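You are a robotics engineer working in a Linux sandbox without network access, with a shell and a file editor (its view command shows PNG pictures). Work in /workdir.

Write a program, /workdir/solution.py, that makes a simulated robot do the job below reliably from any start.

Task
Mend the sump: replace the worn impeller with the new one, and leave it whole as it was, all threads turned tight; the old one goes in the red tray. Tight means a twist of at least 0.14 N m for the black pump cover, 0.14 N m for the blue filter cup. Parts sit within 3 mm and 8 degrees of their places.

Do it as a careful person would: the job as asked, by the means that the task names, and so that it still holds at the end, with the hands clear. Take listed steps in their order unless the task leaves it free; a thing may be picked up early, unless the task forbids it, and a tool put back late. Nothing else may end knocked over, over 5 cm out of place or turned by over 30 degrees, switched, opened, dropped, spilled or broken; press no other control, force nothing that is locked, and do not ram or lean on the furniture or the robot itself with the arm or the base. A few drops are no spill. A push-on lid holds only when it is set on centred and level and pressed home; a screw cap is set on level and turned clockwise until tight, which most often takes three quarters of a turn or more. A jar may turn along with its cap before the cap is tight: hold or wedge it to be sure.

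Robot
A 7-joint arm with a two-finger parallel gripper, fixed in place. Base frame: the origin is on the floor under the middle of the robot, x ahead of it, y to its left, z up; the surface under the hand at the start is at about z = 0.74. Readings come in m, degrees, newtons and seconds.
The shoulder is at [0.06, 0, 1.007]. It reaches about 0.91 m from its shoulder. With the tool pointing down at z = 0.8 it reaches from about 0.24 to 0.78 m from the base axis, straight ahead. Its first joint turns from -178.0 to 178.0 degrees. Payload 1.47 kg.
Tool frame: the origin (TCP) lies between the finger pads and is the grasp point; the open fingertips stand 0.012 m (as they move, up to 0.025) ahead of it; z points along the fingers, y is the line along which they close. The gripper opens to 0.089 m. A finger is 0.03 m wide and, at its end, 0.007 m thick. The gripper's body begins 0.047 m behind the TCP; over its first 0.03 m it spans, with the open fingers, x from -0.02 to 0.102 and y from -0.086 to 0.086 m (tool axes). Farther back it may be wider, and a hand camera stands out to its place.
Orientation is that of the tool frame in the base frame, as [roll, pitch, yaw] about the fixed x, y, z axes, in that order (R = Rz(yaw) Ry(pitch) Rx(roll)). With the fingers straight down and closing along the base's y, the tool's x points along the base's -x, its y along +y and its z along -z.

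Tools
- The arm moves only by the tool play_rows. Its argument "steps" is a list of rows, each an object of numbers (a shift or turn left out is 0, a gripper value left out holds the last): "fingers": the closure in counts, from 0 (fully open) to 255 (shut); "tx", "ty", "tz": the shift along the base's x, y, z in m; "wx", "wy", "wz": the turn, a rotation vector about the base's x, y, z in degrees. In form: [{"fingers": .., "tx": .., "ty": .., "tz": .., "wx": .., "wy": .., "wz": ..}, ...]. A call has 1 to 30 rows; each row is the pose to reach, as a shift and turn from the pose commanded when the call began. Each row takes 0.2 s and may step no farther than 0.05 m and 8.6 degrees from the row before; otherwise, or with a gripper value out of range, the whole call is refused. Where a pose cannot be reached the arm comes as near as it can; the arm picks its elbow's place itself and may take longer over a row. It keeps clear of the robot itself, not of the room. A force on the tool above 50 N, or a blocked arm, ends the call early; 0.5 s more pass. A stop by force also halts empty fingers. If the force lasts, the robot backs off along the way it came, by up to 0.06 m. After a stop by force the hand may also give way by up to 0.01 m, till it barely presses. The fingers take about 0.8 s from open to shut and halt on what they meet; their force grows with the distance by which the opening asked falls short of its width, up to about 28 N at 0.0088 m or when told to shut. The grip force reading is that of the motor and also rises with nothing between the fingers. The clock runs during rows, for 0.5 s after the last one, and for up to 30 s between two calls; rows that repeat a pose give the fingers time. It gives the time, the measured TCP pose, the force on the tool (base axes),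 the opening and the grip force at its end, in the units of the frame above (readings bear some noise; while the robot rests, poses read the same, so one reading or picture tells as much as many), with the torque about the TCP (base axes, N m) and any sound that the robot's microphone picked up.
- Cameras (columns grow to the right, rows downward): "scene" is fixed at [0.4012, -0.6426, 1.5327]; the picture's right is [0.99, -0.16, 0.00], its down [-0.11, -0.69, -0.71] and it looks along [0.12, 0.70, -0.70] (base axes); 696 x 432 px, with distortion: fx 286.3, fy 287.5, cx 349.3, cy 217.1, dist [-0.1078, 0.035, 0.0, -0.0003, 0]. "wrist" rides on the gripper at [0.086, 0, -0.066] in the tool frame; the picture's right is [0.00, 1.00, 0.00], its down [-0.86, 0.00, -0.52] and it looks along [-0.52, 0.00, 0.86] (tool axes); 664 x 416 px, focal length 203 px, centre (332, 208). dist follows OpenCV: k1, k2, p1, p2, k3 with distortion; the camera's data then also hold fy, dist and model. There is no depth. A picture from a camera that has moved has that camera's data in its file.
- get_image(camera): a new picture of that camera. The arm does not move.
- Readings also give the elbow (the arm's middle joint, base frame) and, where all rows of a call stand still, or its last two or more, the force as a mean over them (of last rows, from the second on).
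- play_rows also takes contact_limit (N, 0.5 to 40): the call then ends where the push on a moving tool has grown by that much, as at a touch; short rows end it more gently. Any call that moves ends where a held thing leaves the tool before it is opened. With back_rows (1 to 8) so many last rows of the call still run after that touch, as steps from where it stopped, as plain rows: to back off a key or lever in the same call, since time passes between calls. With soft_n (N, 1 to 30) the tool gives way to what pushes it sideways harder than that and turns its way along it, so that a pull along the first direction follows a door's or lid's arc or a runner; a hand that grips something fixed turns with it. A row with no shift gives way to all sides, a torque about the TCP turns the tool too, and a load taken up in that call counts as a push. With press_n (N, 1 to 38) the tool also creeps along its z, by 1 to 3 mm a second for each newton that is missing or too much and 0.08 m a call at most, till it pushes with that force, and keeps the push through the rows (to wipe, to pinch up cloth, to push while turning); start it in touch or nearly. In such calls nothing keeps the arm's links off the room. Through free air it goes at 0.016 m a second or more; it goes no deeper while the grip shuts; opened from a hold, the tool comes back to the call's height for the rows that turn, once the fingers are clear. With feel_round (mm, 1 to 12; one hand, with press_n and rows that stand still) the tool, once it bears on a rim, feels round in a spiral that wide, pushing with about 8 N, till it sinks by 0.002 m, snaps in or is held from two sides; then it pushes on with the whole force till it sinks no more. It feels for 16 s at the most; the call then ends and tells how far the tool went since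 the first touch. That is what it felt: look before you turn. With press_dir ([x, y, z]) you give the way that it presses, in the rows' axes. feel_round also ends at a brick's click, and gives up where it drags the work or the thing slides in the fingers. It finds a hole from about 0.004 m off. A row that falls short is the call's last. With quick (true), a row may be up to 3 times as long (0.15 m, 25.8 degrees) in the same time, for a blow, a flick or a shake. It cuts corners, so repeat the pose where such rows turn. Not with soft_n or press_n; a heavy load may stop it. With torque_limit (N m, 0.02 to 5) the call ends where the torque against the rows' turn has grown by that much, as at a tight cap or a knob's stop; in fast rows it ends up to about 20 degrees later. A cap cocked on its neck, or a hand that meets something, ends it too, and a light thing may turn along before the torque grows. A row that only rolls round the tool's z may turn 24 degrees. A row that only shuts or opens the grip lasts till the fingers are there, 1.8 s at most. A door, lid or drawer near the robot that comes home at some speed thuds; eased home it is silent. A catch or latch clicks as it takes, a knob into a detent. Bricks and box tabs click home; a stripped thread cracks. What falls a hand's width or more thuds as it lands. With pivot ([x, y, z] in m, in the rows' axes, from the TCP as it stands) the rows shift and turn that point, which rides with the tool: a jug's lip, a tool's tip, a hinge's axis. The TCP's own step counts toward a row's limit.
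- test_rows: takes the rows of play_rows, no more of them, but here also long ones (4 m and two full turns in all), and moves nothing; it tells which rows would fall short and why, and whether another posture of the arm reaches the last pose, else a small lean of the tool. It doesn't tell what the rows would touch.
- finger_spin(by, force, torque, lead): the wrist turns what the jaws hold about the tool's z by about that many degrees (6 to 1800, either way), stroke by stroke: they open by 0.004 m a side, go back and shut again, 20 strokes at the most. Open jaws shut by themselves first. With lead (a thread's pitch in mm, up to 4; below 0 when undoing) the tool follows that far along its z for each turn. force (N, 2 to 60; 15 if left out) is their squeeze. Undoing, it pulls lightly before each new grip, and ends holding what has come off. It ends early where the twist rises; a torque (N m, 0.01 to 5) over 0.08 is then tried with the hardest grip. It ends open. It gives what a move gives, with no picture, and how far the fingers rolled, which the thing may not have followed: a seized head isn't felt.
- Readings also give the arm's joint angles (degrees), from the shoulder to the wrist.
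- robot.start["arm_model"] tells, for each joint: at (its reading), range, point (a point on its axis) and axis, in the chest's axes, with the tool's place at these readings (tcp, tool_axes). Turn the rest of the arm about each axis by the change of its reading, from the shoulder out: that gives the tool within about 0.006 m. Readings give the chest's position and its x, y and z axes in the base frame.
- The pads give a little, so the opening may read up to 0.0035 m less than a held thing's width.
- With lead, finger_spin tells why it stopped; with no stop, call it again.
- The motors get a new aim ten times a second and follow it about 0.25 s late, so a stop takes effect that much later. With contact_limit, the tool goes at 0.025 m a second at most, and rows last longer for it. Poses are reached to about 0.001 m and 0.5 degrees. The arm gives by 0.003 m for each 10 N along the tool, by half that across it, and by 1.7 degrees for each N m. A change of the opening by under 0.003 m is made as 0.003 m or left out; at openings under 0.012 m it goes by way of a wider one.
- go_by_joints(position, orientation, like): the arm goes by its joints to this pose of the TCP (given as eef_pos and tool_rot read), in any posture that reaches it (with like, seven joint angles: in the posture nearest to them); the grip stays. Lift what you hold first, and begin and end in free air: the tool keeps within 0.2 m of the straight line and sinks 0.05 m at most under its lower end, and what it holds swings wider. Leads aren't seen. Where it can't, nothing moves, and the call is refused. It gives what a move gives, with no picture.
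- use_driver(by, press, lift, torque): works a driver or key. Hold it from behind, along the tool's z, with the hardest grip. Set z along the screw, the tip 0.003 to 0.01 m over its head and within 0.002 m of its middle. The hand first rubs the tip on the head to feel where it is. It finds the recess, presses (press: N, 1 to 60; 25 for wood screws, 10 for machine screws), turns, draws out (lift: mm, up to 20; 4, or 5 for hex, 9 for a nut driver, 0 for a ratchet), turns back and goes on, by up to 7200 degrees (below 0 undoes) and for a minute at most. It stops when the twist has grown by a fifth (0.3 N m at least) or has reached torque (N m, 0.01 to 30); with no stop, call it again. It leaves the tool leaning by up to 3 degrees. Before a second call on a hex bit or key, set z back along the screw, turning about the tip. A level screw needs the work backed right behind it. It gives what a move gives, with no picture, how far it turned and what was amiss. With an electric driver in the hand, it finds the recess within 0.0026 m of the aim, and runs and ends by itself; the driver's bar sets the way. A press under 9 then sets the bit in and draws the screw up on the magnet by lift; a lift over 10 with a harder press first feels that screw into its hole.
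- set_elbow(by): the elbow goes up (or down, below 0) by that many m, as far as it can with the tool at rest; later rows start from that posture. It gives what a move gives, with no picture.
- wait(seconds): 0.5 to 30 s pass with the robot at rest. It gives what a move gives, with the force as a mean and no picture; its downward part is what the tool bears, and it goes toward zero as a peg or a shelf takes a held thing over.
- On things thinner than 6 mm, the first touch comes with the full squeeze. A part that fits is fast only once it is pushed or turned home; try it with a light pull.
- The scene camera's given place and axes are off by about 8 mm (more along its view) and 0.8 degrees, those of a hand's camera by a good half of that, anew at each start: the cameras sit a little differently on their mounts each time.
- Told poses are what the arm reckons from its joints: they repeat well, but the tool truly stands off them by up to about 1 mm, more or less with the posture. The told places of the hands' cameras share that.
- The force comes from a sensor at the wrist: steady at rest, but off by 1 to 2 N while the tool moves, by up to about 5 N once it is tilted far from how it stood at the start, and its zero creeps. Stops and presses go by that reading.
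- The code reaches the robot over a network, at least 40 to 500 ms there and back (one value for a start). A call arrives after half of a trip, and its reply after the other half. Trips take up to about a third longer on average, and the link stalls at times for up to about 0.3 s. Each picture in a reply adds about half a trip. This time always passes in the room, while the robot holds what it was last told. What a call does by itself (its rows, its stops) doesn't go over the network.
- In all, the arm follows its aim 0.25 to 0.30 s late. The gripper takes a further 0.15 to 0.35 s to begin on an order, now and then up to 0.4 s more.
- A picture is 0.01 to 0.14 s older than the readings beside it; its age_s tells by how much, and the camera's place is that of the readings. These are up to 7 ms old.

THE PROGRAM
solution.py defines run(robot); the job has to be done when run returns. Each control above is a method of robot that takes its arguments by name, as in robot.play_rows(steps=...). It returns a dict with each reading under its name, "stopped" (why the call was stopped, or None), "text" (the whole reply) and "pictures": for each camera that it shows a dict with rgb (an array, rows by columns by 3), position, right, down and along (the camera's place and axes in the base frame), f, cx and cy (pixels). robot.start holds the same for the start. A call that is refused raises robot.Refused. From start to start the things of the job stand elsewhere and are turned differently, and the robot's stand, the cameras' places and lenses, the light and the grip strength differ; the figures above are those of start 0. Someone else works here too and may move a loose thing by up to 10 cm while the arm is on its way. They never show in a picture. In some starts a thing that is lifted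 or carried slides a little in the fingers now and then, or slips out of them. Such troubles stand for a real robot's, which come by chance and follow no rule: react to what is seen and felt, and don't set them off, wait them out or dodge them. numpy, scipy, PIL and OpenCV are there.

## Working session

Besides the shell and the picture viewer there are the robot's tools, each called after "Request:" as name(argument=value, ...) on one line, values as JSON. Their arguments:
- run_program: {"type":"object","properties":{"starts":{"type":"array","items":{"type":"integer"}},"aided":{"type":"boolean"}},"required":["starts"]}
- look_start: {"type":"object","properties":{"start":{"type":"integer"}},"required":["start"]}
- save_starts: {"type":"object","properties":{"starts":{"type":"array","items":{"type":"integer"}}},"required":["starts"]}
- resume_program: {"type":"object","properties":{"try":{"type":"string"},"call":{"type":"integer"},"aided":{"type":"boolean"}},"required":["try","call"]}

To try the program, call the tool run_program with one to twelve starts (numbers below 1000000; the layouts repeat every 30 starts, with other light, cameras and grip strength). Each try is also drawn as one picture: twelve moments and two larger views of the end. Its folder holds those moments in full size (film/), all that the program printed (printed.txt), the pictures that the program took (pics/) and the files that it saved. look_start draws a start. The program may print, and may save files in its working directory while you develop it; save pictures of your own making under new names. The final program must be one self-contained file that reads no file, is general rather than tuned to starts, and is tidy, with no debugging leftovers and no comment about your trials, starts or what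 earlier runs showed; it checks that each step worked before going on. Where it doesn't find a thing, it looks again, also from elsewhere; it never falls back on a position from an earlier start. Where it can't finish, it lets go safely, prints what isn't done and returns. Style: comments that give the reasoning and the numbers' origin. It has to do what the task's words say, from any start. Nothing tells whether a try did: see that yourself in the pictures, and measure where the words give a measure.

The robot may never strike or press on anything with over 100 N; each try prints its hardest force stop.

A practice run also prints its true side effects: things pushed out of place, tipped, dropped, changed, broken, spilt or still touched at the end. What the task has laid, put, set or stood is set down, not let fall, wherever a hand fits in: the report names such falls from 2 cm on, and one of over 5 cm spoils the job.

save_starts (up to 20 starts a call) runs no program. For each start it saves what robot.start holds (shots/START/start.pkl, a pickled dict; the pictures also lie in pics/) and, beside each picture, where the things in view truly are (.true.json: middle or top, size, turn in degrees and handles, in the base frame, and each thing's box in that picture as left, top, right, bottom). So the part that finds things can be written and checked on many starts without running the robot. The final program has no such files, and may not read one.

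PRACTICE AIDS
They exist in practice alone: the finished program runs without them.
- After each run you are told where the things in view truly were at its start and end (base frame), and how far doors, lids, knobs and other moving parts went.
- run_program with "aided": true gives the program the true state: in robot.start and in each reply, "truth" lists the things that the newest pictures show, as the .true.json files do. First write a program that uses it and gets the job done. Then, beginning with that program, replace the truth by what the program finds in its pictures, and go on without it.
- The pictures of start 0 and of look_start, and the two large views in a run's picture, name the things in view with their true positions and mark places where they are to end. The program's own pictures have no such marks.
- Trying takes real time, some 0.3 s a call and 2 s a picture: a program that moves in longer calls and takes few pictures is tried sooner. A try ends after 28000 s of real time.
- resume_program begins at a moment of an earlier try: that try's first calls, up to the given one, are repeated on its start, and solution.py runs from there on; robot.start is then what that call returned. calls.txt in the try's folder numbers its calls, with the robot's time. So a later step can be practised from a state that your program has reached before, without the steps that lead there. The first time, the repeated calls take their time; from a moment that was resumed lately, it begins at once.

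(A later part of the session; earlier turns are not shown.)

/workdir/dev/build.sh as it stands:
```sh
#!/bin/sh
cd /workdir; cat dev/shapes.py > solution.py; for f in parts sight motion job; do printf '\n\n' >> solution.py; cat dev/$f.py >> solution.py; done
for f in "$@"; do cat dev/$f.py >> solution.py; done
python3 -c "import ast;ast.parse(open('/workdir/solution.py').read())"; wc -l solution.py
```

```bash
cd /workdir; cat dev/job.py
```

```text
# ---------------------------------------------------------------------------------------------------------------------
# The workplace: where the things are, and what room they leave
# ---------------------------------------------------------------------------------------------------------------------

BENCH = 0.74  # the height given for the surface; it is measured by touch before anything is taken
CELL, CORNER, CELLS = 0.004, np.array([-0.1, -1.1]), (330, 550)  # a map of all that the arm reaches in front of it
CLEAR = 0.015  # room kept round things in passing: the arm lags behind its aim and cuts corners
OPEN = 0.018  # the fingers open by this much more than a thing's width; they then still fit between the parts
STEEPEST = 55  # leant by more, the hand's body or the wrist comes down to the bench


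def cells(points):
    index = np.clip(np.round((points[..., :2] - CORNER) / CELL).astype(int), 0, np.array(CELLS) - 1)
    return index[..., 0], index[..., 1]


def ground(z):
    """The middle of each cell, at height z."""
    xs, ys = (CORNER[k] + CELL * np.arange(CELLS[k]) for k in (0, 1))
    return np.dstack([*np.meshgrid(xs, ys, indexing="ij"), np.full(CELLS, z)])


def grown(grid, by):
    size = 2 * int(round(by / CELL)) + 1
    return cv2.dilate(grid.astype(np.float32), cv2.getStructuringElement(cv2.MORPH_ELLIPSE, (size, size)))


def distances(taken):
    """For each cell, how far the nearest taken one is."""
    return cv2.distanceTransform((~taken).astype(np.uint8), cv2.DIST_L2, 5) * CELL


def dip(points, tops):
    """How far the points reach into a map of heights; below 0 if they are clear of it."""
    return np.max(tops[cells(points)] - points[:, 2])


def crowding(stance, gap, room):
    """How far the hand would come into the room that it should leave round things. Standing over ground that is not
    known to be bare counts as 1 cm."""
    tips, body = (carried(pose_of(stance), points) for points in hand_points(gap))
    near_tips, near_body, unknown = room
    return max(0, dip(tips, near_tips) + MM) + max(0, dip(body, near_body) + 0.005) + 0.01 * unknown[cells(body)].mean()


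def holds_of(thing, slant):
    """The ways to hold a thing with the tool slanted so far from its axis, as (turn about that axis, pose of the tool
    in the thing's frame, width held). The jaws take the arm's hub and the cup's bar only from two sides."""
    sine, cosine = np.sin(np.radians(slant)), np.cos(np.radians(slant))
    from_above = slant < STEEPEST
    height, width = thing.neck if from_above else thing.waist
    # From above, the lower corner of a slanted fingertip (15 mm from its middle) goes as deep as a level tip would.
    up, back = (PAD + 0.015 * sine + TIPS * (cosine - 1), 0) if from_above else (0, PAD)
    hand = np.concatenate(hand_points(width + OPEN))
    for turn in range(-180, 180, 180 if thing is ARM or (thing is CUP and from_above) else 15):
        hold = frame([0, 0, height + up], (0, 0, turn)) @ frame(turn=(0, -slant, 0)) @ frame([0, 0, back], (180, 0, 0))
        if from_above or not any(solid.holds(carried(hold, hand)).any() for solid in thing.solids):
            yield turn, hold, width
    # On its edge the arm is taken across its thickness, at the hub or 6 cm along a blade, to 4 mm from its middle.
    if thing is ARM and slant == 90:
        for turn, along in itertools.product((0, 180), (0, -0.06, 0.06)):
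            yield turn, spun(turn) @ frame([along, -TIPS - 0.004, ARM.middle[2]], (-90, 0, 0)), 0.014


def approach(stance, top):
    """Where the hand waits before a grip: drawn back by at least 3 cm, with the tips clear of the thing's top."""
    return backed_off(stance, max(0.03, top + TIPS + CLEAR - stance[2]))


class Workplace:
    def __init__(self):
        self.bench = BENCH
        self.places = {}  # where each thing that is not in the hand was last seen or left
        self.seats = {}  # where each part belongs in the sump
        self.unknown = np.zeros(CELLS, bool)  # ground that is neither bare bench nor a known thing
        self.blocked = np.zeros(CELLS, bool)  # ground where something was felt that should not be there
        self.barred = []  # stances in which a grip has failed
        self.clearness = {}  # how well each thing's edges showed when it was first found

    def heights(self, margin=0, but=()):
        """A map of how high the known things stand, each widened by the margin."""
        tops = np.full(CELLS, self.bench)
        for thing, pose in self.places.items():
            if thing not in but:
                points = carried(pose, thing.flesh)
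                np.maximum.at(tops, cells(points), points[:, 2])
        return grown(tops, margin) if margin else tops

    def top_of(self, thing):
        return carried(self.places[thing], thing.flesh)[:, 2].max()

    def room(self, but=()):
        """The maps for crowding(). The fingers go slowly and by feel, so they need less room than the body."""
        return self.heights(0.004, but), self.heights(CLEAR, but), grown(self.unknown, 0.02)

    def map_bench(self, views):
        """Marks what none of the pictures shows as wood and no known thing explains: other things, and the floor
        past the bench's edges. Specks under 2 cm across are the wood's grain."""
        bare = np.max([view.shows("wood", ground(self.bench)) for view in views], axis=0) > 0.4
        known = self.heights(0.03) > self.bench + MM
        self.unknown = cv2.morphologyEx((~bare & ~known).astype(np.uint8), cv2.MORPH_OPEN, np.ones((5, 5))) > 0

    def free_spot(self, thing, near):
        """The nearest pose on bare bench with 6 cm round the thing for the fingers, 12.5 cm from its middle to
        anything tall for the body (which spans 10.2 cm), and 0.32 to 0.6 m from the shoulder, in easy reach."""
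        tops = self.heights()
        taken = distances((tops > self.bench + MM) | self.unknown | self.blocked)
        tall = distances((tops > self.bench + 0.05) | self.unknown)
        spots = np.stack(np.meshgrid(np.arange(0.3, 0.7, 0.01), np.arange(-0.7, 0.7, 0.01)), -1).reshape(-1, 2)
        turned = spun(heading(self.seats[thing]))
        outline = carried(turned, thing.edges[:, 0])[:, :2]
        lack = (np.maximum(0, 0.06 - taken[cells(spots[:, None] + outline)].min(axis=1))
                + np.maximum(0, 0.125 - tall[cells(spots)])
                + np.maximum(0, np.abs(np.linalg.norm(spots - SHOULDER[:2], axis=1) - 0.46) - 0.14))
        best = np.argmin(20 * lack + np.linalg.norm(spots - near[:2], axis=1))
        if lack[best] > 0.04:
            raise Trouble(f"there is no room on the bench for the {thing.name}")
        return frame([*spots[best], self.bench]) @ turned

    def plan_grip(self, thing):
        """The best stance for taking the thing, and the width that it then holds. Costs are in m of crowding: five
        degrees of slant count as 1 mm, so that a slanted grip is only taken where a straight one has no room or is out
        of reach, and a grip that has failed before counts as 1 cm. The smallest terms only break ties."""
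        pose, tops, room, options = self.places[thing], self.heights(but=[thing]), self.room(but=[thing]), []
        top = self.top_of(thing)
        for slant in range(0, 165, 5):
            for turn, hold, width in holds_of(thing, slant):
                stance = stance_of(pose @ hold)
                if lean_of(stance) >= STEEPEST or not all(map(reachable, (stance + UP * 0.05, approach(stance, top)))):
                    continue
                # The screen goes back one way round only, and the wrist has to allow that.
                if thing is SCREEN and abs(wound(stance_of(self.seats[thing] @ hold))) > 140:
                    continue
                # A thing that leans or lies may be taken up to 6 mm higher, to keep the tips off what it rests on.
                tips = carried(pose @ hold, hand_points(width)[0])
                lift = np.clip(dip(tips, tops) + MM, 0, 0.006) if tilt(pose) > 3 else 0
                stance = stance + UP * lift
                failed = sum(np.linalg.norm(off[:3]) < 0.01 and abs(nearest(off[3], 0, 180)) < 20
                             for off in (stance - bad for bad in self.barred))
                cost = (crowding(stance, width + OPEN, room) + lift / 3 + 0.01 * failed + 2e-4 * slant
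                        + 1e-4 * lean_of(stance) + 2e-6 * abs(turn) + 1e-5 * max(0, abs(wound(stance) + 40) - 90))
                options.append((cost, stance, width))
            if options and min(option[0] for option in options) < 2e-4 * (slant + 5):
                break
        if not options:
            raise Trouble(f"the {thing.name} is out of reach")
        return min(options, key=lambda option: option[0])[1:]

    def patch_of(self, thing, views, within):
        """The thing, stood where its colour shows best on bench that should be bare, or None. Places `within` m from
        where it was last count half. The colour is sought 12 mm up, which is inside each part however it lies."""
        points, last = ground(self.bench + 0.012), self.places[thing]
        like = np.mean([view.shows(thing.colour, points) for view in views], axis=0)
        like *= (self.heights(0.008, but=[thing]) < self.bench + MM) & (grown(self.unknown, CLEAR) == 0)
        like = cv2.GaussianBlur(like, (0, 0), thing.radius / 2 / CELL)
        like *= 1 - 0.5 * (np.linalg.norm(points[..., :2] - last[:2, 3], axis=-1) / within) ** 2
        best = np.unravel_index(np.argmax(like), CELLS)
        return frame([*points[best][:2], self.bench], (0, 0, heading(last))) if like[best] > 0.1 else None

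    def suspicions(self, thing, views):
        """What may have become of a thing, likeliest first, as (doubt, pose, spread, whether it rests on something).
        It may have been moved by 10 cm, or have fallen about as far from the hand."""
        last = self.places[thing]
        standing = frame([*carried(last, thing.middle)[:2], self.bench], (0, 0, heading(last)))
        if tilt(last) > 3:
            yield 0.05, last, [0.015, 0.015, 0.01, 8, 8, 15], False
        yield 0, standing, [0.13, 0.13, 0, 0, 0, thing.period / 2], False
        if thing not in self.seats:
            return
        seated = self.seats[thing] @ spun(heading(last) - heading(self.seats[thing]))
        yield 0, seated, [0.003, 0.003, 0.005, 0, 0, 30], False
        yield 0.05, standing, [0.13, 0.13, 0.2, 45, 45, 30], True
        yield 0.05, frame([0, 0, -0.015]) @ seated, [0.05, 0.05, 0.04, 25, 25, 30], False
        # The long arm can only roll about its length, and the wide screen does not turn over.
        if thing is ARM:
            yield 0.07, standing, [0.13, 0.13, 0.2, 180, 25, 45], True
        elif thing is not SCREEN:
            for pose, far in ((self.patch_of(thing, views, 0.25), thing.radius), (seated, 0.07), (standing, 0.13)):
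                if pose is not None:
                    yield 0.07, pose, [far, far, 0.2, 180, 180, 180], True

    def whereabouts(self, thing, views):
        """The likeliest pose of a thing that was moved or has fallen, and how well the pictures bear it out. A wider
        search finds better chance fits, so its result has to be better by its doubt."""
        tops, others = self.heights(but=(thing, ARM)), self.places.items()

        def drop(points):
            return np.min(points[..., 2] - tops[cells(points)], axis=-1)

        def weigh(doubt, guess, spread, axes=None, rests=False):
            pose, share = locate(thing, views, guess, spread, axes, others, drop if rests else None)
            sunk = carried(pose, thing.flesh)[:, 2].min() < self.bench - 0.005
            fits.append((-1, pose, 0) if sunk else (share - doubt, pose, share))
            fits.sort(key=lambda fit: -fit[0])

        fits = []
        for doubt, guess, spread, rests in self.suspicions(thing, views):
            # A very good fit ends the search, except for the cap, which looks much the same upside down.
            if not fits or fits[0][0] < 0.55 or (thing is CAP and doubt > 0.06):
                weigh(doubt, guess, spread, rests=rests)
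        # Last, the pose is set free, for it may rest on something that has itself been knocked. The body of a thing
        # that lies looks much the same end for end, so that is tried too.
        score, pose, share = fits[0]
        flipped = pose @ frame([0, 0, thing.solids[0].high], (180, 0, 0))
        for guess in (pose, flipped) if tilt(pose) > 45 else (pose,):
            spread = [0.012, 0.012, 0.012, 10, 10, thing.period / 2]
            weigh(max(0.05, share - score), guess, spread, guess @ frame(thing.middle))
        _, pose, share = fits[0]
        if thing is RING and tilt(pose) > 90:  # it is the same either way up
            pose = pose @ frame(2 * RING.middle, (180, 0, 0))
        return pose, share


# ---------------------------------------------------------------------------------------------------------------------
# The job
# ---------------------------------------------------------------------------------------------------------------------

# Stances (x, y, z, yaw) from which the wide-angled wrist camera sees, between them, all the bench within reach.
SURVEY = [(0.42, -0.2, 1.15, -170), (0.42, 0.2, 1.15, -110), (0.38, -0.4, 1.12, -110), (0.55, 0, 1.12, -20)]
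# Views of the sump (back toward the robot, aside, height, yaw from the bearing). The camera's error turns with the
# hand and the sump's place does not, so views from all round tell the two apart.
ROUND_THE_SUMP = [(0.01, 0, 0.22, -70), (0.04, 0, 0.28, -135), (0.06, 0.03, 0.23, 10), (0.08, -0.04, 0.29, 100),
                  (0.01, 0, 0.2, 115)]
TIGHT = 0.26  # N m; the task asks for 0.14, and the margin covers the thread's friction and the sensor's creep
TRIES = 6


class Job(Workplace):
    def __init__(self, robot):
        super().__init__()
        self.robot, self.arm = robot, Arm(robot)
        self.mount = np.linalg.inv(pose_of(self.arm.stance)) @ camera_pose(robot.start["pictures"]["wrist"])
        self.mount_error, self.wood = np.eye(4), None
        self.astray = set()  # things that may have fallen or been knocked
        self.held = self.width = None
        self.in_hand = self.held_look = None  # the held thing's pose in the tool's frame, and its edges as first seen

    # Moving among the things

    def travel(self, goal, gap=None):
        """Goes to the goal, or as near above it as is clear of everything. It goes no higher on the way than it must,
        so that a thing that slips out has not far to fall."""
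        points = np.concatenate([*hand_points(self.arm.gap), hand_points(gap or self.arm.gap)[0]])
        if self.held:
            points = np.r_[points, carried(self.in_hand, np.r_[self.held.flesh[:1500], [[0, 0, 0]]])]
        tops = self.heights(CLEAR)
        path = line(self.arm.stance, goal, 0.01, 4)
        for stance in path:
            stance[2] += max(0, dip(carried(pose_of(stance), points), tops) + CLEAR)
        # Ramps of 15 mm a step lead up to each height; every second step is a row, which keeps rows under 0.05 m.
< truncated lines 251-470 >
...ngers(self.width + OPEN)

    def stance_for(self, pose, period):
        """The least crowded stance that gives the held thing this pose, turned by any multiple of the period. A thing
        that is held from the side is stood up as far as the hand can lean, and then tips onto its foot by itself. The
        hand does that best sideways to the arm; with the spray arm it leans over its own broad side, and so less."""
        room, options = self.room(), []
        slanted, most = tilt(self.in_hand) < 165, 35 if self.held is ARM else STEEPEST
        for turn in range(0, 360, period):
            stance = stance_of(pose @ spun(turn) @ np.linalg.inv(self.in_hand))
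            stance[4:] *= most / max(most, lean_of(stance))
            if reachable(stance):
                awry = abs(abs(wound(stance)) - 90) * 3 if slanted else min(turn, 360 - turn)
                options.append((crowding(stance, self.width + OPEN, room) + 1e-5 * awry, stance))
        if not options:
            raise Trouble(f"the arm cannot bring the {self.held.name} there")
        return min(options, key=lambda option: option[0])[1]

    def set_down(self, z):
        """Lowers the held thing until the surface at height z bears it, and lets go. The touch may come 6 mm early or
        late, or 15 mm where it could not be seen how far the thing has slid in the fingers."""
        play = 0.006 if self.check_hold() else 0.015
        points = np.r_[carried(self.in_hand, self.held.flesh), hand_points(self.width)[0]]
        level = self.arm.stance[2] - (carried(pose_of(self.arm.stance), points)[:, 2].min() - z)
        if not self.arm.lower(level - 0.006 - play):
            raise Trouble(f"nothing bears the {self.held.name}")
        if self.arm.stance[2] > level + play:
            self.blocked[cells(carried(pose_of(self.arm.stance), points))] = True
            raise Trouble(f"something is in the way under the {self.held.name}")
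        pose = self.held_pose()
        if tilt(pose) > 10:
            # It may tip onto a finger, which would throw it over again if the hand went straight up.
            self.astray.add(self.held)
            self.let_go()
            self.arm.move(backed_off(self.arm.stance, 0.025), step=0.01)
        else:
            self.let_go(frame([*pose[:2, 3], z], (0, 0, heading(pose))))

    def park(self):
        """Stands the held thing, if there is one, on a free place, and looks that it is there."""
        thing = self.held
        if thing:
            spot = self.free_spot(thing, self.held_pose()[:3, 3])
            self.travel(self.stance_for(spot, 180 if thing is ARM else 15) + UP * 0.025)
            self.set_down(self.bench)
            self.find(thing)

    def pick(self, thing):
        """Takes a thing, standing upright and off its thread, with the fingers pointing straight down. One that leans
        or lies, or that only a leaning hand reaches, is first stood on a free place."""
        for _ in range(TRIES):
            self.grip(thing)
            if thing in THREADED and np.linalg.norm(self.held_pose()[:3, 3] - self.seats[thing][:3, 3]) < 1.5 * PITCH:
                self.unscrew()
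            if lean_of(self.arm.stance) < 3 and tilt(self.held_pose()) < 3:
                return
            self.park()
        raise Trouble(f"the {thing.name} will not stand upright")

    # Threads

    def wind(self, degrees, step=8, **options):
        """Turns the held thing anticlockwise (clockwise if below 0) along its thread, taking a new grip half a turn
        back whenever the wrist is wound by 135 of its 175 degrees. Returns how far it turned."""
        way, turned = np.sign(degrees), 0
        while way * (degrees - turned) > 0.1:
            start, left = self.arm.stance, abs(degrees - turned)
            free = 135 - way * wound(start)
            if free < min(30, left):
                self.regrip(-180 * way)
                continue
            why = self.arm.move(start + way * min(left, free) * (YAW + UP * PITCH / 360), turn=step, **options)
            turned += self.arm.stance[3] - start[3]
            if why:
                break
        return turned

    def regrip(self, turn):
        """Lets go, turns the hand 22 mm higher, where it clears the cup's bar, and takes hold again."""
        start = self.arm.stance
        self.arm.fingers(self.width + 0.014)
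        self.arm.move(start + UP * 0.022)
        self.arm.move(self.arm.stance + YAW * turn)
        self.arm.lower(start[2], step=0.004)
        if self.arm.stance[2] > start[2] + 0.002:
            raise Slipped("the fingers met something on their way to a new grip")
        self.arm.fingers(0)
        self.in_hand = spun(turn) @ self.in_hand
        if abs(self.arm.gap - self.width) > 0.004:
            raise Slipped("the new grip missed")

    def comes_free(self):
        """Pulls by 5 mm. A part that is free comes along; one on its thread holds the yielding arm back, at 8 N."""
        start, z = self.arm.stance, self.arm.now["eef_pos"][2]
        self.arm.move(start + UP * 0.005)
        if self.arm.now["eef_pos"][2] - z > 0.003:
            return True
        self.arm.move(start)
        return False

    def unscrew(self):
        """A little more than the thread's one turn, and on from there for as long as the part holds."""
        for degrees in (372, 60, 120, 240):
            if self.comes_free():
                return
            self.wind(degrees)
        if not self.comes_free():
            self.let_go()
            raise Trouble("the thread does not come undone")

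    def tighten(self, thing):
        """Screws a part home that stands on its thread, bearing down by 2 mm (3 N) so that the thread takes. The twist
        rises in the last 30 degrees and ends at a stiff stop, while a torque limit acts late. So only the first 310
        degrees go fast, and the last ones go by halves, with the twist read at rest after each."""
        self.grip(thing)
        if wound(self.arm.stance) + 180 < 135:
            self.regrip(180)
        self.arm.move(self.arm.stance - UP * 0.002)
        turned, twist = -self.wind(-310, torque_limit=0.3), 0
        while twist < TIGHT and turned < 720:
            step = -self.wind(-40, step=2, torque_limit=0.18)
            turned += step
            if step < 39.5 or abs(self.arm.now["moment"][2]) > 0.12:
                for _ in range(30):
                    self.arm.move(self.arm.stance - YAW * 0.5)
                    turned, twist = turned + 0.5, self.arm.now["moment"][2]
                    if twist >= TIGHT:
                        break
        self.let_go(frame(self.seats[thing][:3, 3], (0, 0, heading(self.held_pose()))))
        # A part that goes stiff within three quarters of a turn is cocked, not tight.
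        if twist < TIGHT or turned < 270:
            raise Trouble(f"the {thing.name} did not draw up on its thread")
        print(f"The {thing.name} is tight: {twist:.2f} N m after {turned:.0f} degrees.")

    # Fitting

    def sinks_to(self, z, feel):
        """Lowers the held thing until its foot is at z, and tells whether it got there; on a rim it stays at least
        4 mm higher. With `feel`, it feels round for the hole wherever it bears, for as long as that gains depth."""
        home = 0.0015 if self.held in THREADED else 0.004
        left = np.inf
        for _ in range(4):
            self.arm.lower(self.arm.stance[2] - (self.held_pose()[2, 3] - z) - 0.003)
            before, left = left, self.held_pose()[2, 3] - z
            if left < home or left > before - 0.0015 or not feel:
                break
            self.arm.play([{"tz": 0.0}] * 5, press_n=8, feel_round=3)
        return left < 0.004

    def check_seat(self, thing, seat):
        """Looks from two sides that a part sits within the task's 3 mm, and level to within half its 8 degrees."""
        views = [self.look_over(seat[:3, 3], seat[2, 3] + thing.height + 0.06, turn) for turn in (0, 110)]
        pose, share = locate(thing, views, seat, [0.004, 0.004, 0.012, 5, 5, 6], others=self.places.items())
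        off = np.linalg.inv(seat) @ pose
        if share < SURE or np.linalg.norm(off[:3, 3]) > 0.003 or tilt(off) > 4:
            self.astray.add(thing)
            raise Trouble(f"the {thing.name} does not sit right")

    def touch_cap(self):
        """The height of the hub cap's top, felt with the shut fingertips."""
        top = self.places[CAP][:3, 3] + [0, 0, CAP.height]
        self.travel(np.r_[top, bearing(top) - 70, 0, 0] + UP * (TIPS + CLEAR), gap=0)
        self.arm.fingers(0)
        if not self.arm.lower(top[2] + TIPS - 0.015):
            raise Trouble("the hub cap is not under the fingers")
        return self.arm.now["eef_pos"][2] - TIPS

    def in_tray(self, thing):
        """Looks whether the thing lies on the tray's floor, whose walls keep its middle within 35 mm of their own."""
        self.find(TRAY)
        self.find(thing)
        return np.abs(carried(np.linalg.inv(self.places[TRAY]), self.places[thing][:3, 3])[:2]).max() < 0.035

    # The steps

    def take_off(self, thing):
        self.pick(thing)
        self.park()

    def discard(self, thing):
        """Sets a thing down in the tray. Where that is too far for an upright hand, the hand leans outward."""
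        self.find(TRAY)
        self.pick(thing)
        for _ in range(3):
            tray = self.places[TRAY]
            over = tray[:3, 3] + [0, 0, 0.055]  # with the thing clear of the tray's 25 mm walls
            for lean in range(0, STEEPEST, 3):
                stance = np.r_[over, bearing(over), spun(bearing(over))[:2, :2] @ [0, -lean]]
                stance[:3] += over - carried(pose_of(stance) @ self.in_hand, thing.middle)
                if reachable(stance + UP * 0.02):
                    break
            self.travel(stance)
            # The tray is loose too, and may have been moved meanwhile.
            if not self.spot(TRAY, [self.look()], tray, [0.13, 0.13, 0, 0, 0, 180]):
                self.find(TRAY)
            elif np.linalg.norm(self.places[TRAY][:2, 3] - tray[:2, 3]) < 0.005:
                break
        self.set_down(self.bench + 0.004)
        if not self.in_tray(thing):
            raise Trouble(f"the {thing.name} is not in the tray")

    def put_on(self, thing):
        """Brings a part to its seat, first by sight alone and then also by feel."""
        seat = self.seats[thing]
        if thing in THREADED:
            # It is tight a few degrees short of its full turn, so it is set on that much ahead to end as it stood.
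            seat = seat @ frame([0, 0, PITCH], (0, 0, -3))
        self.pick(thing)
        first = self.stance_for(seat, thing.period or 15)
        seat = seat @ spun(nearest(0, heading(pose_of(first) @ self.in_hand) - heading(seat), thing.period or 1))
        # The impeller looks the same every 60 degrees, but its hidden slot fits the shaft only every 180.
        keys = np.array((0, 60, 120) if thing is NEW else (0,)) * (-1 if wound(first) > 0 else 1)
        for key, feel in [(key, False) for key in keys] + [(key, True) for key in (*keys[::-1], *keys)]:
            target = seat @ spun(key)
            self.travel(stance_of(target @ np.linalg.inv(self.in_hand)) + UP * 0.02)
            if not self.check_hold():
                break
            stance = stance_of(target @ np.linalg.inv(self.in_hand), self.arm.stance[3])
            self.arm.move(stance + UP * (self.held_pose()[2, 3] - target[2, 3]))
            if self.sinks_to(target[2, 3], feel):
                self.let_go(target)
                self.check_seat(thing, target)
                if thing in THREADED:
                    self.tighten(thing)
                return
        self.park()
        raise Trouble(f"the {thing.name} did not go on")

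    def press_cap(self):
        """Sets the cap on and presses it home with the shut fingertips. The arm yields, so each 3 mm add about 5 N, up
        to just under the 50 N at which it stops by itself. Unless the cap was heard to snap, its height has to tell:
        a loose one stands 1 mm proud."""
        def snapped():
            return any("snap" in sound for sound in self.arm.sounds)

        self.arm.sounds.clear()
        self.put_on(CAP)
        self.touch_cap()
        start = self.arm.stance
        for _ in range(14):
            if snapped() or np.linalg.norm(self.arm.now["contact_force"]) > 42:
                break
            if self.arm.move(self.arm.stance - UP * 0.003):
                break
        self.arm.move(start + UP * 0.02)
        if not snapped() and self.touch_cap() > self.seats[CAP][2, 3] + CAP.height + 0.0005:
            raise Trouble("the hub cap did not snap home")

    def check_tray(self, thing):
        if not self.in_tray(thing):
            self.discard(thing)

    def steps(self):
        return [("finding the sump, the tray and the new impeller", self.survey),
                *[(f"taking off the {thing.name}", self.take_off, thing) for thing in STACK],
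                ("laying the worn impeller in the red tray", self.discard, WORN),
                *[(f"fitting the {thing.name}", self.put_on, thing) for thing in (NEW, *STACK[:0:-1])],
                ("fitting the red hub cap and pressing it home", self.press_cap),
                ("making sure that the worn impeller is still in the tray", self.check_tray, WORN)]

    def attempt(self, step, *things):
        """Does a step. After a mishap it begins again, with an empty hand."""
        for tries_left in reversed(range(TRIES)):
            try:
                self.park()
                step(*things)
                return
            except (Trouble, self.robot.Refused) as trouble:
                if isinstance(trouble, Slipped) and self.held:
                    print(f"The {self.held.name} left the fingers.")
                    self.astray.add(self.held)
                    self.let_go()
                else:
                    print(f"Trouble: {trouble}.")
                if not tries_left:
                    raise

    def stand_clear(self):
        """Stands what the hand holds on a free place, or failing that on whatever is under it, and draws back."""
        def set_down_here():
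            if self.held:
                self.arm.lower(self.bench)
                self.let_go()

        for step in (self.park, set_down_here, self.retreat):
            with contextlib.suppress(Trouble, self.robot.Refused):
                step()


def run(robot):
    job = Job(robot)
    steps = job.steps()
    try:
        while steps:
            job.attempt(*steps[0][1:])
            steps.pop(0)
        print("The sump is mended and whole; the worn impeller lies in the red tray.")
    except (Trouble, robot.Refused) as trouble:
        print(f"Giving up: {trouble}. Not done: " + "; ".join(step[0] for step in steps) + ".")
    job.stand_clear()
```

```bash
cd /workdir; sed -n 248,475p dev/job.py
```

```text
        for stance in path:
            stance[2] += max(0, dip(carried(pose_of(stance), points), tops) + CLEAR)
        # Ramps of 15 mm a step lead up to each height; every second step is a row, which keeps rows under 0.05 m.
        index = np.arange(len(path))
        path[:, 2] = np.max(path[:, 2] - 0.015 * np.abs(index[:, None] - index), axis=1)
        self.arm.rise(path[0, 2])
        rows = path[(len(path) - 1) % 2::2]
        why = self.arm.follow(rows, gap=gap)
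        if why and np.linalg.norm(self.arm.stance[:3] - rows[-1, :3]) > 0.005:
            raise Trouble(f"the way was not free ({why})")
        if self.held and self.arm.gap < self.width - 0.005:
            raise Slipped("the fingers have shut")

    def retreat(self):
        """Takes the hand up, first past the whole sump's 0.15 m and then well clear of everything."""
        self.arm.rise(self.bench + 0.19)
        self.arm.move(within_reach([*self.arm.stance[:2], self.bench + 0.25, self.arm.stance[3], 0, 0]))

    # Seeing

    def look(self):
        picture = self.robot.get_image(camera="wrist")["pictures"]["wrist"]
        if self.wood is None:
            self.wood = wood_colour(picture["rgb"])
        view = View(picture, self.mount, self.arm.gap, self.wood)
        view.camera = view.told @ self.mount_error
        # The camera's place tells where the arm has come to rest, and the next rows count from there.
        self.arm.stance = stance_of(view.tool, self.arm.stance[3])
        return view

    def look_over(self, place, z, turn=0):
        """Looks from above a place. Turned by -70 degrees, the camera stands to the side, with the wrist wound such
        that the hand can go on by more than half a turn."""
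        self.travel(within_reach([*place[:2], z, bearing(place) - 70 + turn, 0, 0]))
        return self.look()

    def spot(self, thing, views, guess, spread):
        """Notes where the thing is, if the pictures show it near the guess, and tells whether they do."""
        spread = [*spread[:5], min(spread[5], thing.period / 2 or 180)]
        pose, share = locate(thing, views, guess, spread, others=self.places.items())
        if share > SURE:
            self.places[thing] = pose
            self.clearness.setdefault(thing, share)
        return share > SURE

    def survey(self):
        """Finds the sump, the tray and the new impeller, and maps the bare bench."""
        views = []

        def anywhere(thing, view, z):
            """The best fit within the arm's whole range."""
            return locate(thing, [view], frame([0.6, 0, z]), [0.35, 0.8, 0, 0, 0, 0])[0]

        def by_the_cup(_, view):
            """The blue cup is the sump's plainest mark; the spray arm's middle is 66 mm from it."""
            self.places[CUP] = anywhere(CUP, view, BENCH + CUP.seat[2, 3])
            return frame([*self.places[CUP][:2, 3], BENCH + ARM.seat[2, 3]]), [0.09, 0.09, 0, 0, 0, 90]

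        def on_the_bench(thing, view):
            return anywhere(thing, view, self.bench), [0.04, 0.04, 0, 0, 0, 90]

        def seek(thing, guess):
            for index, stance in enumerate(SURVEY):
                if index == len(views):
                    self.arm.go_upright(np.r_[stance, 0, 0])
                    self.arm.move(np.r_[stance, 0, 0], gap=WIDEST)
                    views.append(self.look())
                views[index].camera = views[index].told @ self.mount_error
                if self.spot(thing, [views[index]], *guess(thing, views[index])):
                    return
            raise Trouble(f"the {thing.name} is nowhere to be seen")

        seek(ARM, by_the_cup)
        close = self.measure_sump()
        self.retreat()
        seek(TRAY, on_the_bench)
        seek(NEW, on_the_bench)
        self.map_bench(views + close)

    def measure_sump(self):
        """Measures the sump's place, the camera's error and the seats of all parts. Returns the pictures."""
        centre, views = self.places[ARM][:3, 3], []
        for back, aside, height, yaw in ROUND_THE_SUMP:
            place = carried(frame([*centre[:2], BENCH], (0, 0, bearing(centre))), np.array([-back, aside, height]))
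            self.arm.move(np.r_[place, bearing(centre) + yaw, 0, 0])
            views.append(self.look())
        # Pictures from above cannot tell the sump's height from the camera's, so that is felt.
        self.calibrate(views)
        self.bench = self.touch_cap() - CAP.height - CAP.seat[2, 3]
        self.calibrate(views)
        guess = frame([*self.places[CUP][:2, 3], self.bench + CUP.seat[2, 3]])
        if not self.spot(CUP, views, guess, [0.025, 0.025, 0, 0, 0, 90]):
            raise Trouble("the filter cup is not where it seemed to be")
        x, y = self.places[CUP][:2, 3] - self.places[BOWL][:2, 3]
        sump = self.places[BOWL] = frame(self.places[BOWL][:3, 3], (0, 0, np.degrees(np.arctan2(y, x)) + 90))
        for thing in (*STACK, WORN, NEW):
            # The arm and the cup's bar are to point as they do now.
            yaw = heading(self.places[thing]) - heading(sump) if thing in (ARM, CUP) else 0
            self.seats[thing] = sump @ thing.seat @ spun(nearest(yaw, 0, 180))
        self.places.update({thing: self.seats[thing] for thing in (*STACK, WORN)})
        return views

    def calibrate(self, views):
        """Fits the sump's place and the camera's error on its mount (given as some 5 mm and 0.5 degrees) together."""
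        arm = frame([0, 0, self.bench + ARM.seat[2, 3] - self.places[ARM][2, 3]]) @ self.places[ARM]
        # First roughly: each picture shows the arm off by its own error less the camera's.
        slopes, shifts, yaw = [], [], heading(arm)
        for view in views:
            view.camera = view.told
            pose, share = locate(ARM, [view], arm, [0.025, 0.025, 0.025, 0, 0, 5])
            if share > SURE:
                slopes.append(np.c_[-view.told[:3, :3], np.eye(3)[:, :2]])
                shifts.append(pose[:3, 3] - arm[:3, 3])
                yaw = heading(pose)
        if len(slopes) < 3:
            raise Trouble("the sump does not show clearly enough")
        rough = np.linalg.lstsq(np.concatenate(slopes), np.concatenate(shifts), rcond=None)[0]

        def arrange(x):
            sump = frame([*(arm[:2, 3] + rough[3:] + x[6:8]), self.bench], (0, 0, yaw + x[8]))
            return frame(rough[:3] + x[:3], x[3:6]), [(BOWL, sump), (ARM, sump @ ARM.seat), (CAP, sump @ CAP.seat)]

        screen = [(SCREEN, dict(arrange(np.zeros(9))[1])[BOWL] @ SCREEN.seat)]
        x, share = adjust(views, arrange, [0.005] * 3 + [1] * 3 + [0.005] * 2 + [2], screen, (3, 3, 2, 1.5, 1.5))
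        if share < SURE:
            raise Trouble("the pictures of the sump do not agree")
        self.mount_error, things = arrange(x)
        self.places.update(things)

    def find(self, thing):
        """Makes sure where a thing is now."""
        if self.arm.twisted:
            self.retreat()
            self.arm.go_upright(self.arm.stance)
        last = self.places[thing]
        for lead in self.leads(thing):
            self.places[thing] = lead
            if self.find_near(thing):
                return
            self.places[thing] = last
        raise Trouble(f"the {thing.name} is not to be found")

    def leads(self, thing):
        """Where to look: where it was last, where its colour shows from high over the bench, and in the sump."""
        yield self.places[thing]
        aloft = (self.places[thing][:2, 3] + [0.4, 0]) / 2  # drawn in, for the arm to reach so high
        patch = self.patch_of(thing, [self.look_over(aloft, self.bench + 0.36, turn) for turn in (0, 95, 190)], 0.6)
        yield from (lead for lead in (patch, self.seats.get(thing)) if lead is not None)

    def find_near(self, thing):
        """Looks for a thing from above its supposed place and, if it isn't simply there, from three sides; these
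        differ from time to time. Tells whether it was found."""
        for _ in range(2):
            middle = carried(self.places[thing], thing.middle)
            z = max(self.bench + 0.16, self.top_of(thing) + 0.06)
            turn = RANDOM.uniform(-45, 0) if thing in self.astray else 0
            views = [self.look_over(middle, z, turn)]
            if thing not in self.astray and self.spot(thing, views, self.places[thing], [0.015, 0.015, 0, 0, 0, 30]):
                return True
            self.astray.add(thing)
            views += [self.look_over(middle, z, turn + more) for more in (95, 190)]
            pose, share = self.whereabouts(thing, views)
            # Among so many poses some fit by chance, so a thing that showed clearly before has to do so again.
            if share < max(SURE, 0.6 * self.clearness.get(thing, 0)):
                return False
            self.places[thing] = pose
            # A tilt is trusted only from close by.
            if tilt(pose) < 0.001 or np.linalg.norm(carried(pose, thing.middle)[:2] - middle[:2]) < 0.05:
                self.astray.discard(thing)
                return True
        return False

    # Taking hold and letting go

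    def grip(self, thing):
        """Finds a thing and takes hold of it. It is looked at again just over it, as it may be moved on the way."""
        self.find(thing)
        stance, self.width = self.plan_grip(thing)
        # Until the grip has proved good, the thing counts as disturbed and the stance as a bad one.
        self.astray.add(thing)
        self.barred.append(stance)
        hold = np.linalg.inv(self.places[thing]) @ pose_of(stance)
        self.travel(approach(stance, self.top_of(thing)), gap=self.width + OPEN)
        if not self.spot(thing, [self.look()], self.places[thing], [0.006, 0.006, 0, 0, 0, 4]):
            raise Trouble(f"the {thing.name} has moved")
        stance = stance_of(self.places[thing] @ hold, stance[3])
        self.arm.move(backed_off(stance, self.arm.stance[2] - stance[2]))
        self.arm.feel_to(stance)
        if self.arm.stance[2] > stance[2] + 0.003:
            raise Trouble(f"the fingers met something on their way to the {thing.name}")
        self.arm.fingers(0)
        # The jaws may right a thing that leant. It is stood up before it is fitted, so for it the opening is proof
        # enough; that may read up to 3.5 mm short.
        view, leant = self.look(), tilt(self.places[thing]) > 3
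        spread = [0.008, 0.008, 0.006, 12, 12, 12] if leant else [0.004, 0.004, 0, 0, 0, 4]
        seen = self.spot(thing, [view], self.places[thing], spread)
        if abs(self.arm.gap - self.width) > 0.004 or not (seen or leant):
            self.arm.fingers(self.width + OPEN)
            raise Trouble(f"the fingers did not get the {thing.name}")
        pose = self.places.pop(thing)
        self.astray.discard(thing)
        self.barred.pop()
        self.held, self.in_hand, self.held_look = thing, np.linalg.inv(view.tool) @ pose, as_seen(thing, view, pose)

    def held_pose(self):
        return pose_of(self.arm.stance) @ self.in_hand

    def check_hold(self):
        """Looks how the held thing sits in the fingers now, and tells whether that could be seen. It can slide along
        the pads and swivel between them, but hardly across them."""
        if len(self.held_look.edges) < 10:
            return False
        view = self.look()
        pads = view.tool @ frame([0, 0, PAD])
        pose, share = locate(self.held_look, [view], view.tool @ self.in_hand, [0.01, 0.001, 0.012, 1.5, 8, 10], pads)
        if share > SURE:
            self.in_hand = np.linalg.inv(view.tool) @ pose
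        return share > SURE

    def let_go(self, pose=None):
        thing, self.held = self.held, None
        self.places[thing] = self.held_pose() if pose is None else pose
        self.arm.fingers(self.width + OPEN)

    def stance_for(self, pose, period):
        """The least crowded stance that gives the held thing this pose, turned by any multiple of the period. A thing
        that is held from the side is stood up as far as the hand can lean, and then tips onto its foot by itself. The
        hand does that best sideways to the arm; with the spray arm it leans over its own broad side, and so less."""
```

```bash
cd /workdir; cat dev/motion.py; cat dev/harness.py dev/drops.py; cat dev/sum.sh
```

```text
# ---------------------------------------------------------------------------------------------------------------------
# The arm. A stance is [x, y, z, yaw, lean about x, lean about y]: the tool points down with its x along the yaw, and
# is then leant. The yaw is not wrapped, so that it also tells how far the last joint is wound.
# ---------------------------------------------------------------------------------------------------------------------

SHOULDER = np.array([0.06, 0.0, 1.007])  # from the robot's data, as is the widest opening
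WIDEST = 0.0889
TOUCH = 3.5  # N; just above the 1 to 2 N by which the force reads wrong while the tool moves
UP = np.array([0, 0, 1.0, 0, 0, 0])
YAW = np.array([0, 0, 0, 1.0, 0, 0])


class Trouble(Exception):
    """A step went wrong; it may be tried again."""


class Slipped(Trouble):
    """What the fingers held has left them."""


def bearing(place):
    """The direction of a place from the shoulder."""
    return np.degrees(np.arctan2(place[1] - SHOULDER[1], place[0] - SHOULDER[0]))


def lean_of(stance):
    return np.linalg.norm(stance[4:])


def wound(stance):
    """The last joint stands at about the bearing less the yaw, so this tells how far it is from its middle."""
    return stance[3] - bearing(stance)


def pose_of(stance):
    return frame(stance[:3], (*stance[4:], 0)) @ spun(stance[3]) @ frame(turn=(180, 0, 0))


def stance_of(pose, near=None):
    """The stance for a pose of the tool, with its yaw nearest to `near` or else with the wrist wound least."""
    axis = np.array([pose[1, 2], -pose[0, 2], 0])
    lean = axis / (np.linalg.norm(axis) + 1e-12) * (180 - tilt(pose))
    yaw = heading(frame(turn=-lean) @ pose)
    return np.r_[pose[:3, 3], nearest(yaw, bearing(pose[:3, 3]) if near is None else near), lean[:2]]


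def backed_off(stance, rise):
    """The stance, drawn back along the tool until it is so much higher."""
    along = pose_of(stance)[:3, 2]
    return stance + np.r_[along * rise / along[2], 0, 0, 0]


def reachable(stance):
    """From the arm's model: the wrist's middle lies 0.247 m behind the TCP and 0.076 m to the side; the upper arm is
    0.298 m long and the forearm 0.351 m, with its axis 13 degrees below the line from elbow to wrist. The last joint
    turns by 175 degrees, of which 20 are kept in hand, and more where a lean makes its angle less certain. A tool
    that comes into line with the forearm flips the wrist over, so it has to stay 10 degrees short of that."""
    along = pose_of(stance)[:3, 2]
    flange = stance[:3] - 0.247 * along - SHOULDER
    stretch = np.hypot(flange @ along, np.linalg.norm(np.cross(flange, along)) - 0.076)
    if not 0.14 < stretch < 0.643 or abs(wound(stance)) > 155 - 0.6 * lean_of(stance):
        return False
    reach = np.linalg.norm(flange[:2])
    at_wrist = np.arccos((0.351 ** 2 + stretch ** 2 - 0.298 ** 2) / (2 * 0.351 * stretch))
    forearm = np.arctan2(flange[2], reach - 0.076) - at_wrist
    return np.degrees(np.arctan2(along[:2] @ flange[:2] / reach, -along[2]) - forearm) + 13 < 80


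def within_reach(stance):
    """The stance, drawn toward the middle of the arm's range until it is reached with 2 cm of height to spare."""
    stance = np.array(stance, float)
    for _ in range(60):
        if reachable(stance + UP * 0.02):
            break
        stance[:2] += 0.03 * ([0.45, 0] - stance[:2])
    return stance


def closure(gap):
    return int(round(255 * (1 - np.clip(gap / WIDEST, 0, 1))))


def line(start, goal, step, turn):
    """The stances from start to goal, at most `step` m and `turn` degrees apart."""
    way = goal - start
    count = max(np.linalg.norm(way[:3]) / step, (abs(way[3]) + lean_of(way)) / turn, 1)
    return np.linspace(start, goal, int(np.ceil(count - 1e-6)) + 1)


class Arm:
    """Rows count from the pose last commanded, so this class keeps track of that pose, and of the last reply."""

    def __init__(self, robot):
        self.robot, self.sounds = robot, []
        self.now = self.stance = None
        self.adopt(robot.start)

    def adopt(self, reply):
        """Takes the measured pose as the commanded one, as the robot does when a call ends anywhere else."""
        self.now = reply
        pose = frame(reply["eef_pos"])
        pose[:3, :3] = Rotation.from_euler("xyz", reply["tool_rot"], degrees=True).as_matrix()
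        self.stance = stance_of(pose, bearing(pose[:3, 3]) - reply["joint angles"][6])

    @property
    def gap(self):
        return self.now["finger_gap"]

    @property
    def twisted(self):
        """Whether the elbow, which the arm places itself, has drifted far out of the upright plane."""
        return abs(self.now["joint angles"][2]) > 30 or abs(self.now["joint angles"][4]) > 100

    def play(self, rows, **options):
        """Plays rows. Returns why they ended early, or None."""
        self.now = self.robot.play_rows(steps=rows, **options)
        self.sounds += [text for text in self.now["text"].splitlines() if "heard" in text]
        why = self.now["stopped"] or ("out of reach" if "out of reach" in self.now["text"] else None)
        if why or "press_n" in options:
            before = self.stance
            self.adopt(self.now)
            if why and "row's line" in why:
                # After a touch the commanded pose stays on the rows' line, as far along as the tool got.
                way = np.array([rows[-1].get(axis, 0.0) for axis in ("tx", "ty", "tz")] + [0, 0, 0])
                self.stance = before + way * (way @ (self.stance - before)) / (way @ way + 1e-12)
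        if why and "left the tool" in why:
            raise Slipped(why)
        return why

    def row(self, stance, gap):
        turn = Rotation.from_matrix(pose_of(stance)[:3, :3] @ pose_of(self.stance)[:3, :3].T).as_rotvec(degrees=True)
        row = dict(zip(("tx", "ty", "tz", "wx", "wy", "wz"), np.r_[stance[:3] - self.stance[:3], turn].tolist()))
        return row if gap is None else {**row, "fingers": closure(gap)}

    def follow(self, stances, gap=None, **options):
        """One row for each stance and one more to come to rest, in calls of 20, which turn by less than 180 degrees."""
        for first in range(0, len(stances), 20):
            batch = [*stances[first:first + 20], *([stances[-1]] if first + 20 >= len(stances) else [])]
            why = self.play([self.row(stance, gap) for stance in batch], **options)
            if why:
                return why
            self.stance = np.array(batch[-1])
        return None

    def move(self, goal, step=0.03, turn=8, **options):
        """Straight to the goal, well within a row's limits of 0.05 m and 8.6 degrees."""
        return self.follow(line(self.stance, goal, step, turn)[1:], **options)

    def feel_to(self, goal, step=0.004):
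        """Straight to the goal, or until the hand meets something. Tells whether it did."""
        return self.move(goal, step=step, contact_limit=TOUCH) is not None

    def lower(self, z, step=0.002):
        """Feels its way down to z. A stop acts 0.25 s late: at 2 mm a row that is 2.5 mm, or some 5 N more."""
        return self.feel_to(self.stance + UP * (z - self.stance[2]), step)

    def rise(self, z):
        if z > self.stance[2] + MM:
            self.move(self.stance + UP * (z - self.stance[2]), step=0.02)

    def go_upright(self, stance):
        """Goes by the joints to a stance in free air, with the elbow in the upright plane through the tool."""
        angles = Rotation.from_matrix(pose_of(stance)[:3, :3]).as_euler("xyz", degrees=True).tolist()
        posture = [bearing(stance), 0, 0, 90, 0, 90, -wound(stance)]
        try:
            self.adopt(self.robot.go_by_joints(position=stance[:3].tolist(), orientation=angles, like=posture))
        except self.robot.Refused:
            self.adopt(self.robot.set_elbow(by=0.3))

    def fingers(self, gap):
        self.play([{"fingers": closure(gap)}])


# ---------------- dev harness ----------------
import pickle, time, traceback
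_NAMES={t.name:t for t in (CAP,ARM,RING,CUP,SCREEN,COVER,WORN,NEW,TRAY)}
_log=open('events.txt','w'); _jl=open('joints.txt','w'); np.set_printoptions(suppress=True,linewidth=200); _st=dict(n=0,t=0,truth={},data=[],job=None,drop=None)
def _say(*x): print(f"[{_st['n']} {_st['t']:.0f}]",*x,file=_log); _log.flush()
class _Spy:
    def __init__(s,r): s.r=r; s.start=r.start; s.Refused=r.Refused
    def __getattr__(s,name):
        def call(**kw):
            rep=getattr(s.r,name)(**kw); _st['n']+=1; _st['t']=rep.get('t',_st['t'])
            for t in rep.get('truth',[]): _st['truth'][t['name']]=t
            if 'joint angles' in rep: print(_st['n'],name,rep['joint angles'],rep['eef_pos'],rep['tool_rot'],rep['contact_force'],rep['moment'],rep['finger_gap'],file=_jl,flush=True)
            if name=='get_image':
                j=_st['job']; pic=dict(rep['pictures']['wrist']); pic['rgb']=cv2.imencode('.png',pic['rgb'])[1]
                _st['data'].append(dict(call=_st['n'],pic=pic,truth=rep.get('truth',[]),gap=j.arm.gap,mount=j.mount,err=j.mount_error,wood=j.wood,bench=j.bench,places={t.name:p for t,p in j.places.items()},held=j.held and j.held.name))
            elif rep['stopped'] or 'heard' in rep['text'] or 'out of reach' in rep['text']:
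                _say('   ',{k:v for k,v in kw.items() if k!='steps'},str(rep['stopped']).replace('stopped in ','').replace('the force on the tool changed by as much as was asked','touch')[:60],[l for l in rep['text'].splitlines() if 'heard' in l or 'out of reach' in l],rep['eef_pos'],rep['contact_force'])
            return rep
        return call
_locate=locate
def locate(thing,views,pose,spread,axes=None,others=(),drop=None):
    t0=time.time(); p,q=_locate(thing,views,pose,spread,axes,others,drop); T=_st['truth'].get(thing.name); c=carried(p,thing.middle)
    _say('  loc',thing.name.split()[-1],len(views),'sp',spread[0],'q %.2f'%q,c.round(4).tolist(),'yaw %.1f tilt %.1f'%(heading(p),tilt(p)),'d',((c-carried(pose,thing.middle))*1e3).round(1).tolist(),'err %s y %s t %s'%(((c-T['centre'])*1e3).round(1).tolist(),T['yaw'],T['tilt']) if T else '','%.1fs'%(time.time()-t0))
    return p,q
def _wrap(name):
    f=getattr(Job,name)
    def g(self,*a,**k):
        _say('>',name,*[x.name for x in a if isinstance(x,Thing)])
        try: r=f(self,*a,**k)
        except Trouble as e: _say('!',name,e); raise
        if name in('sinks_to','comes_free','touch_cap','wind','plan_grip'): _say('<',name,np.round(np.hstack(r) if name=='plan_grip' else np.array(r,float),4),'left %.4f'%(self.held_pose()[2,3]-a[0]) if name=='sinks_to' else '')
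        return r
    setattr(Job,name,g)
for _n in 'survey take_off discard put_on press_cap tighten sinks_to comes_free touch_cap wind plan_grip check_seat'.split(): _wrap(_n)
_init=Job.__init__
def _i(self,r): _init(self,r); _st['job']=self
Job.__init__=_i
_run=run
def run(robot):
    try: _run(_Spy(robot))
    finally:
        pickle.dump(_st['data'],open('data.pkl','wb')); j=_st['job']; cv2.imwrite('map.png',np.dstack([j.unknown*255,np.clip((j.heights(0)-j.bench)*3000,0,255),j.unknown*0]).astype(np.uint8))


# ---------------- forced drops (dev) ----------------
_D=dict(rng=None,done=set(),first=0)
_follow=Arm.follow
def _f(self,stances,gap=None,**o):
    j=_st['job']
    if _D['rng'] is None:
        _D['rng']=np.random.default_rng(int(j.robot.start['pictures']['wrist']['rgb'].sum())); _D['first']=_D['rng'].choice([0,0,2,3,5,5,6]); _say('first drop from',_D['first'])
    r=_D['rng']; caller=__import__('sys')._getframe(1).f_code.co_name
    if j.held and caller=='travel' and len(stances)>4 and tilt(j.in_hand)>170:
        back=bool(WORN in j.places and np.linalg.norm(j.places[WORN][:2,3]-j.places[TRAY][:2,3])<.06 and j.held is not WORN); key=(j.held.name,back)
        if key not in _D['done'] and (back or [*STACK,WORN,NEW].index(j.held)>=_D['first']):
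            _D['done'].add(key); tops=j.heights(0); ok=[]
            for i,s in enumerate(stances):
                p=carried(pose_of(s)@j.in_hand,j.held.flesh); fall=np.min(p[:,2]-tops[cells(p)]); far=np.linalg.norm(p.mean(0)[:2]-j.places[BOWL][:2,3])
                if fall<.055: ok.append((i,3 if far<.06 else 1 if far<.1 else .3 if far<.2 else 1.5,fall))
            if ok and r.random()<.7:
                w=np.array([k[1] for k in ok]); i,_,fall=ok[r.choice(len(ok),p=w/w.sum())]
                if i: _follow(self,stances[:i])
                _follow(self,[stances[i],stances[min(i+1,len(stances)-1)]],gap=j.width+.012)
                _say('! DROP',j.held.name,'fall %.3f'%fall,(j.held_pose()[:3,3]-j.places[BOWL][:3,3]).round(3)); raise Slipped('forced')
    return _follow(self,stances,gap,**o)
Arm.follow=_f
#!/bin/sh
# short digest of a batch: dev/sum.sh 025
for d in /workdir/runs/$1_*; do echo "== $(basename $d)"; grep -h " ! \|left the tool\|out of reach\|blocked\|thud\|crack" $d/events.txt | cut -c1-170 | head -${2:-8}; done
```

```bash
cd /workdir; sh dev/build.sh harness
```

```text
1523 solution.py
```

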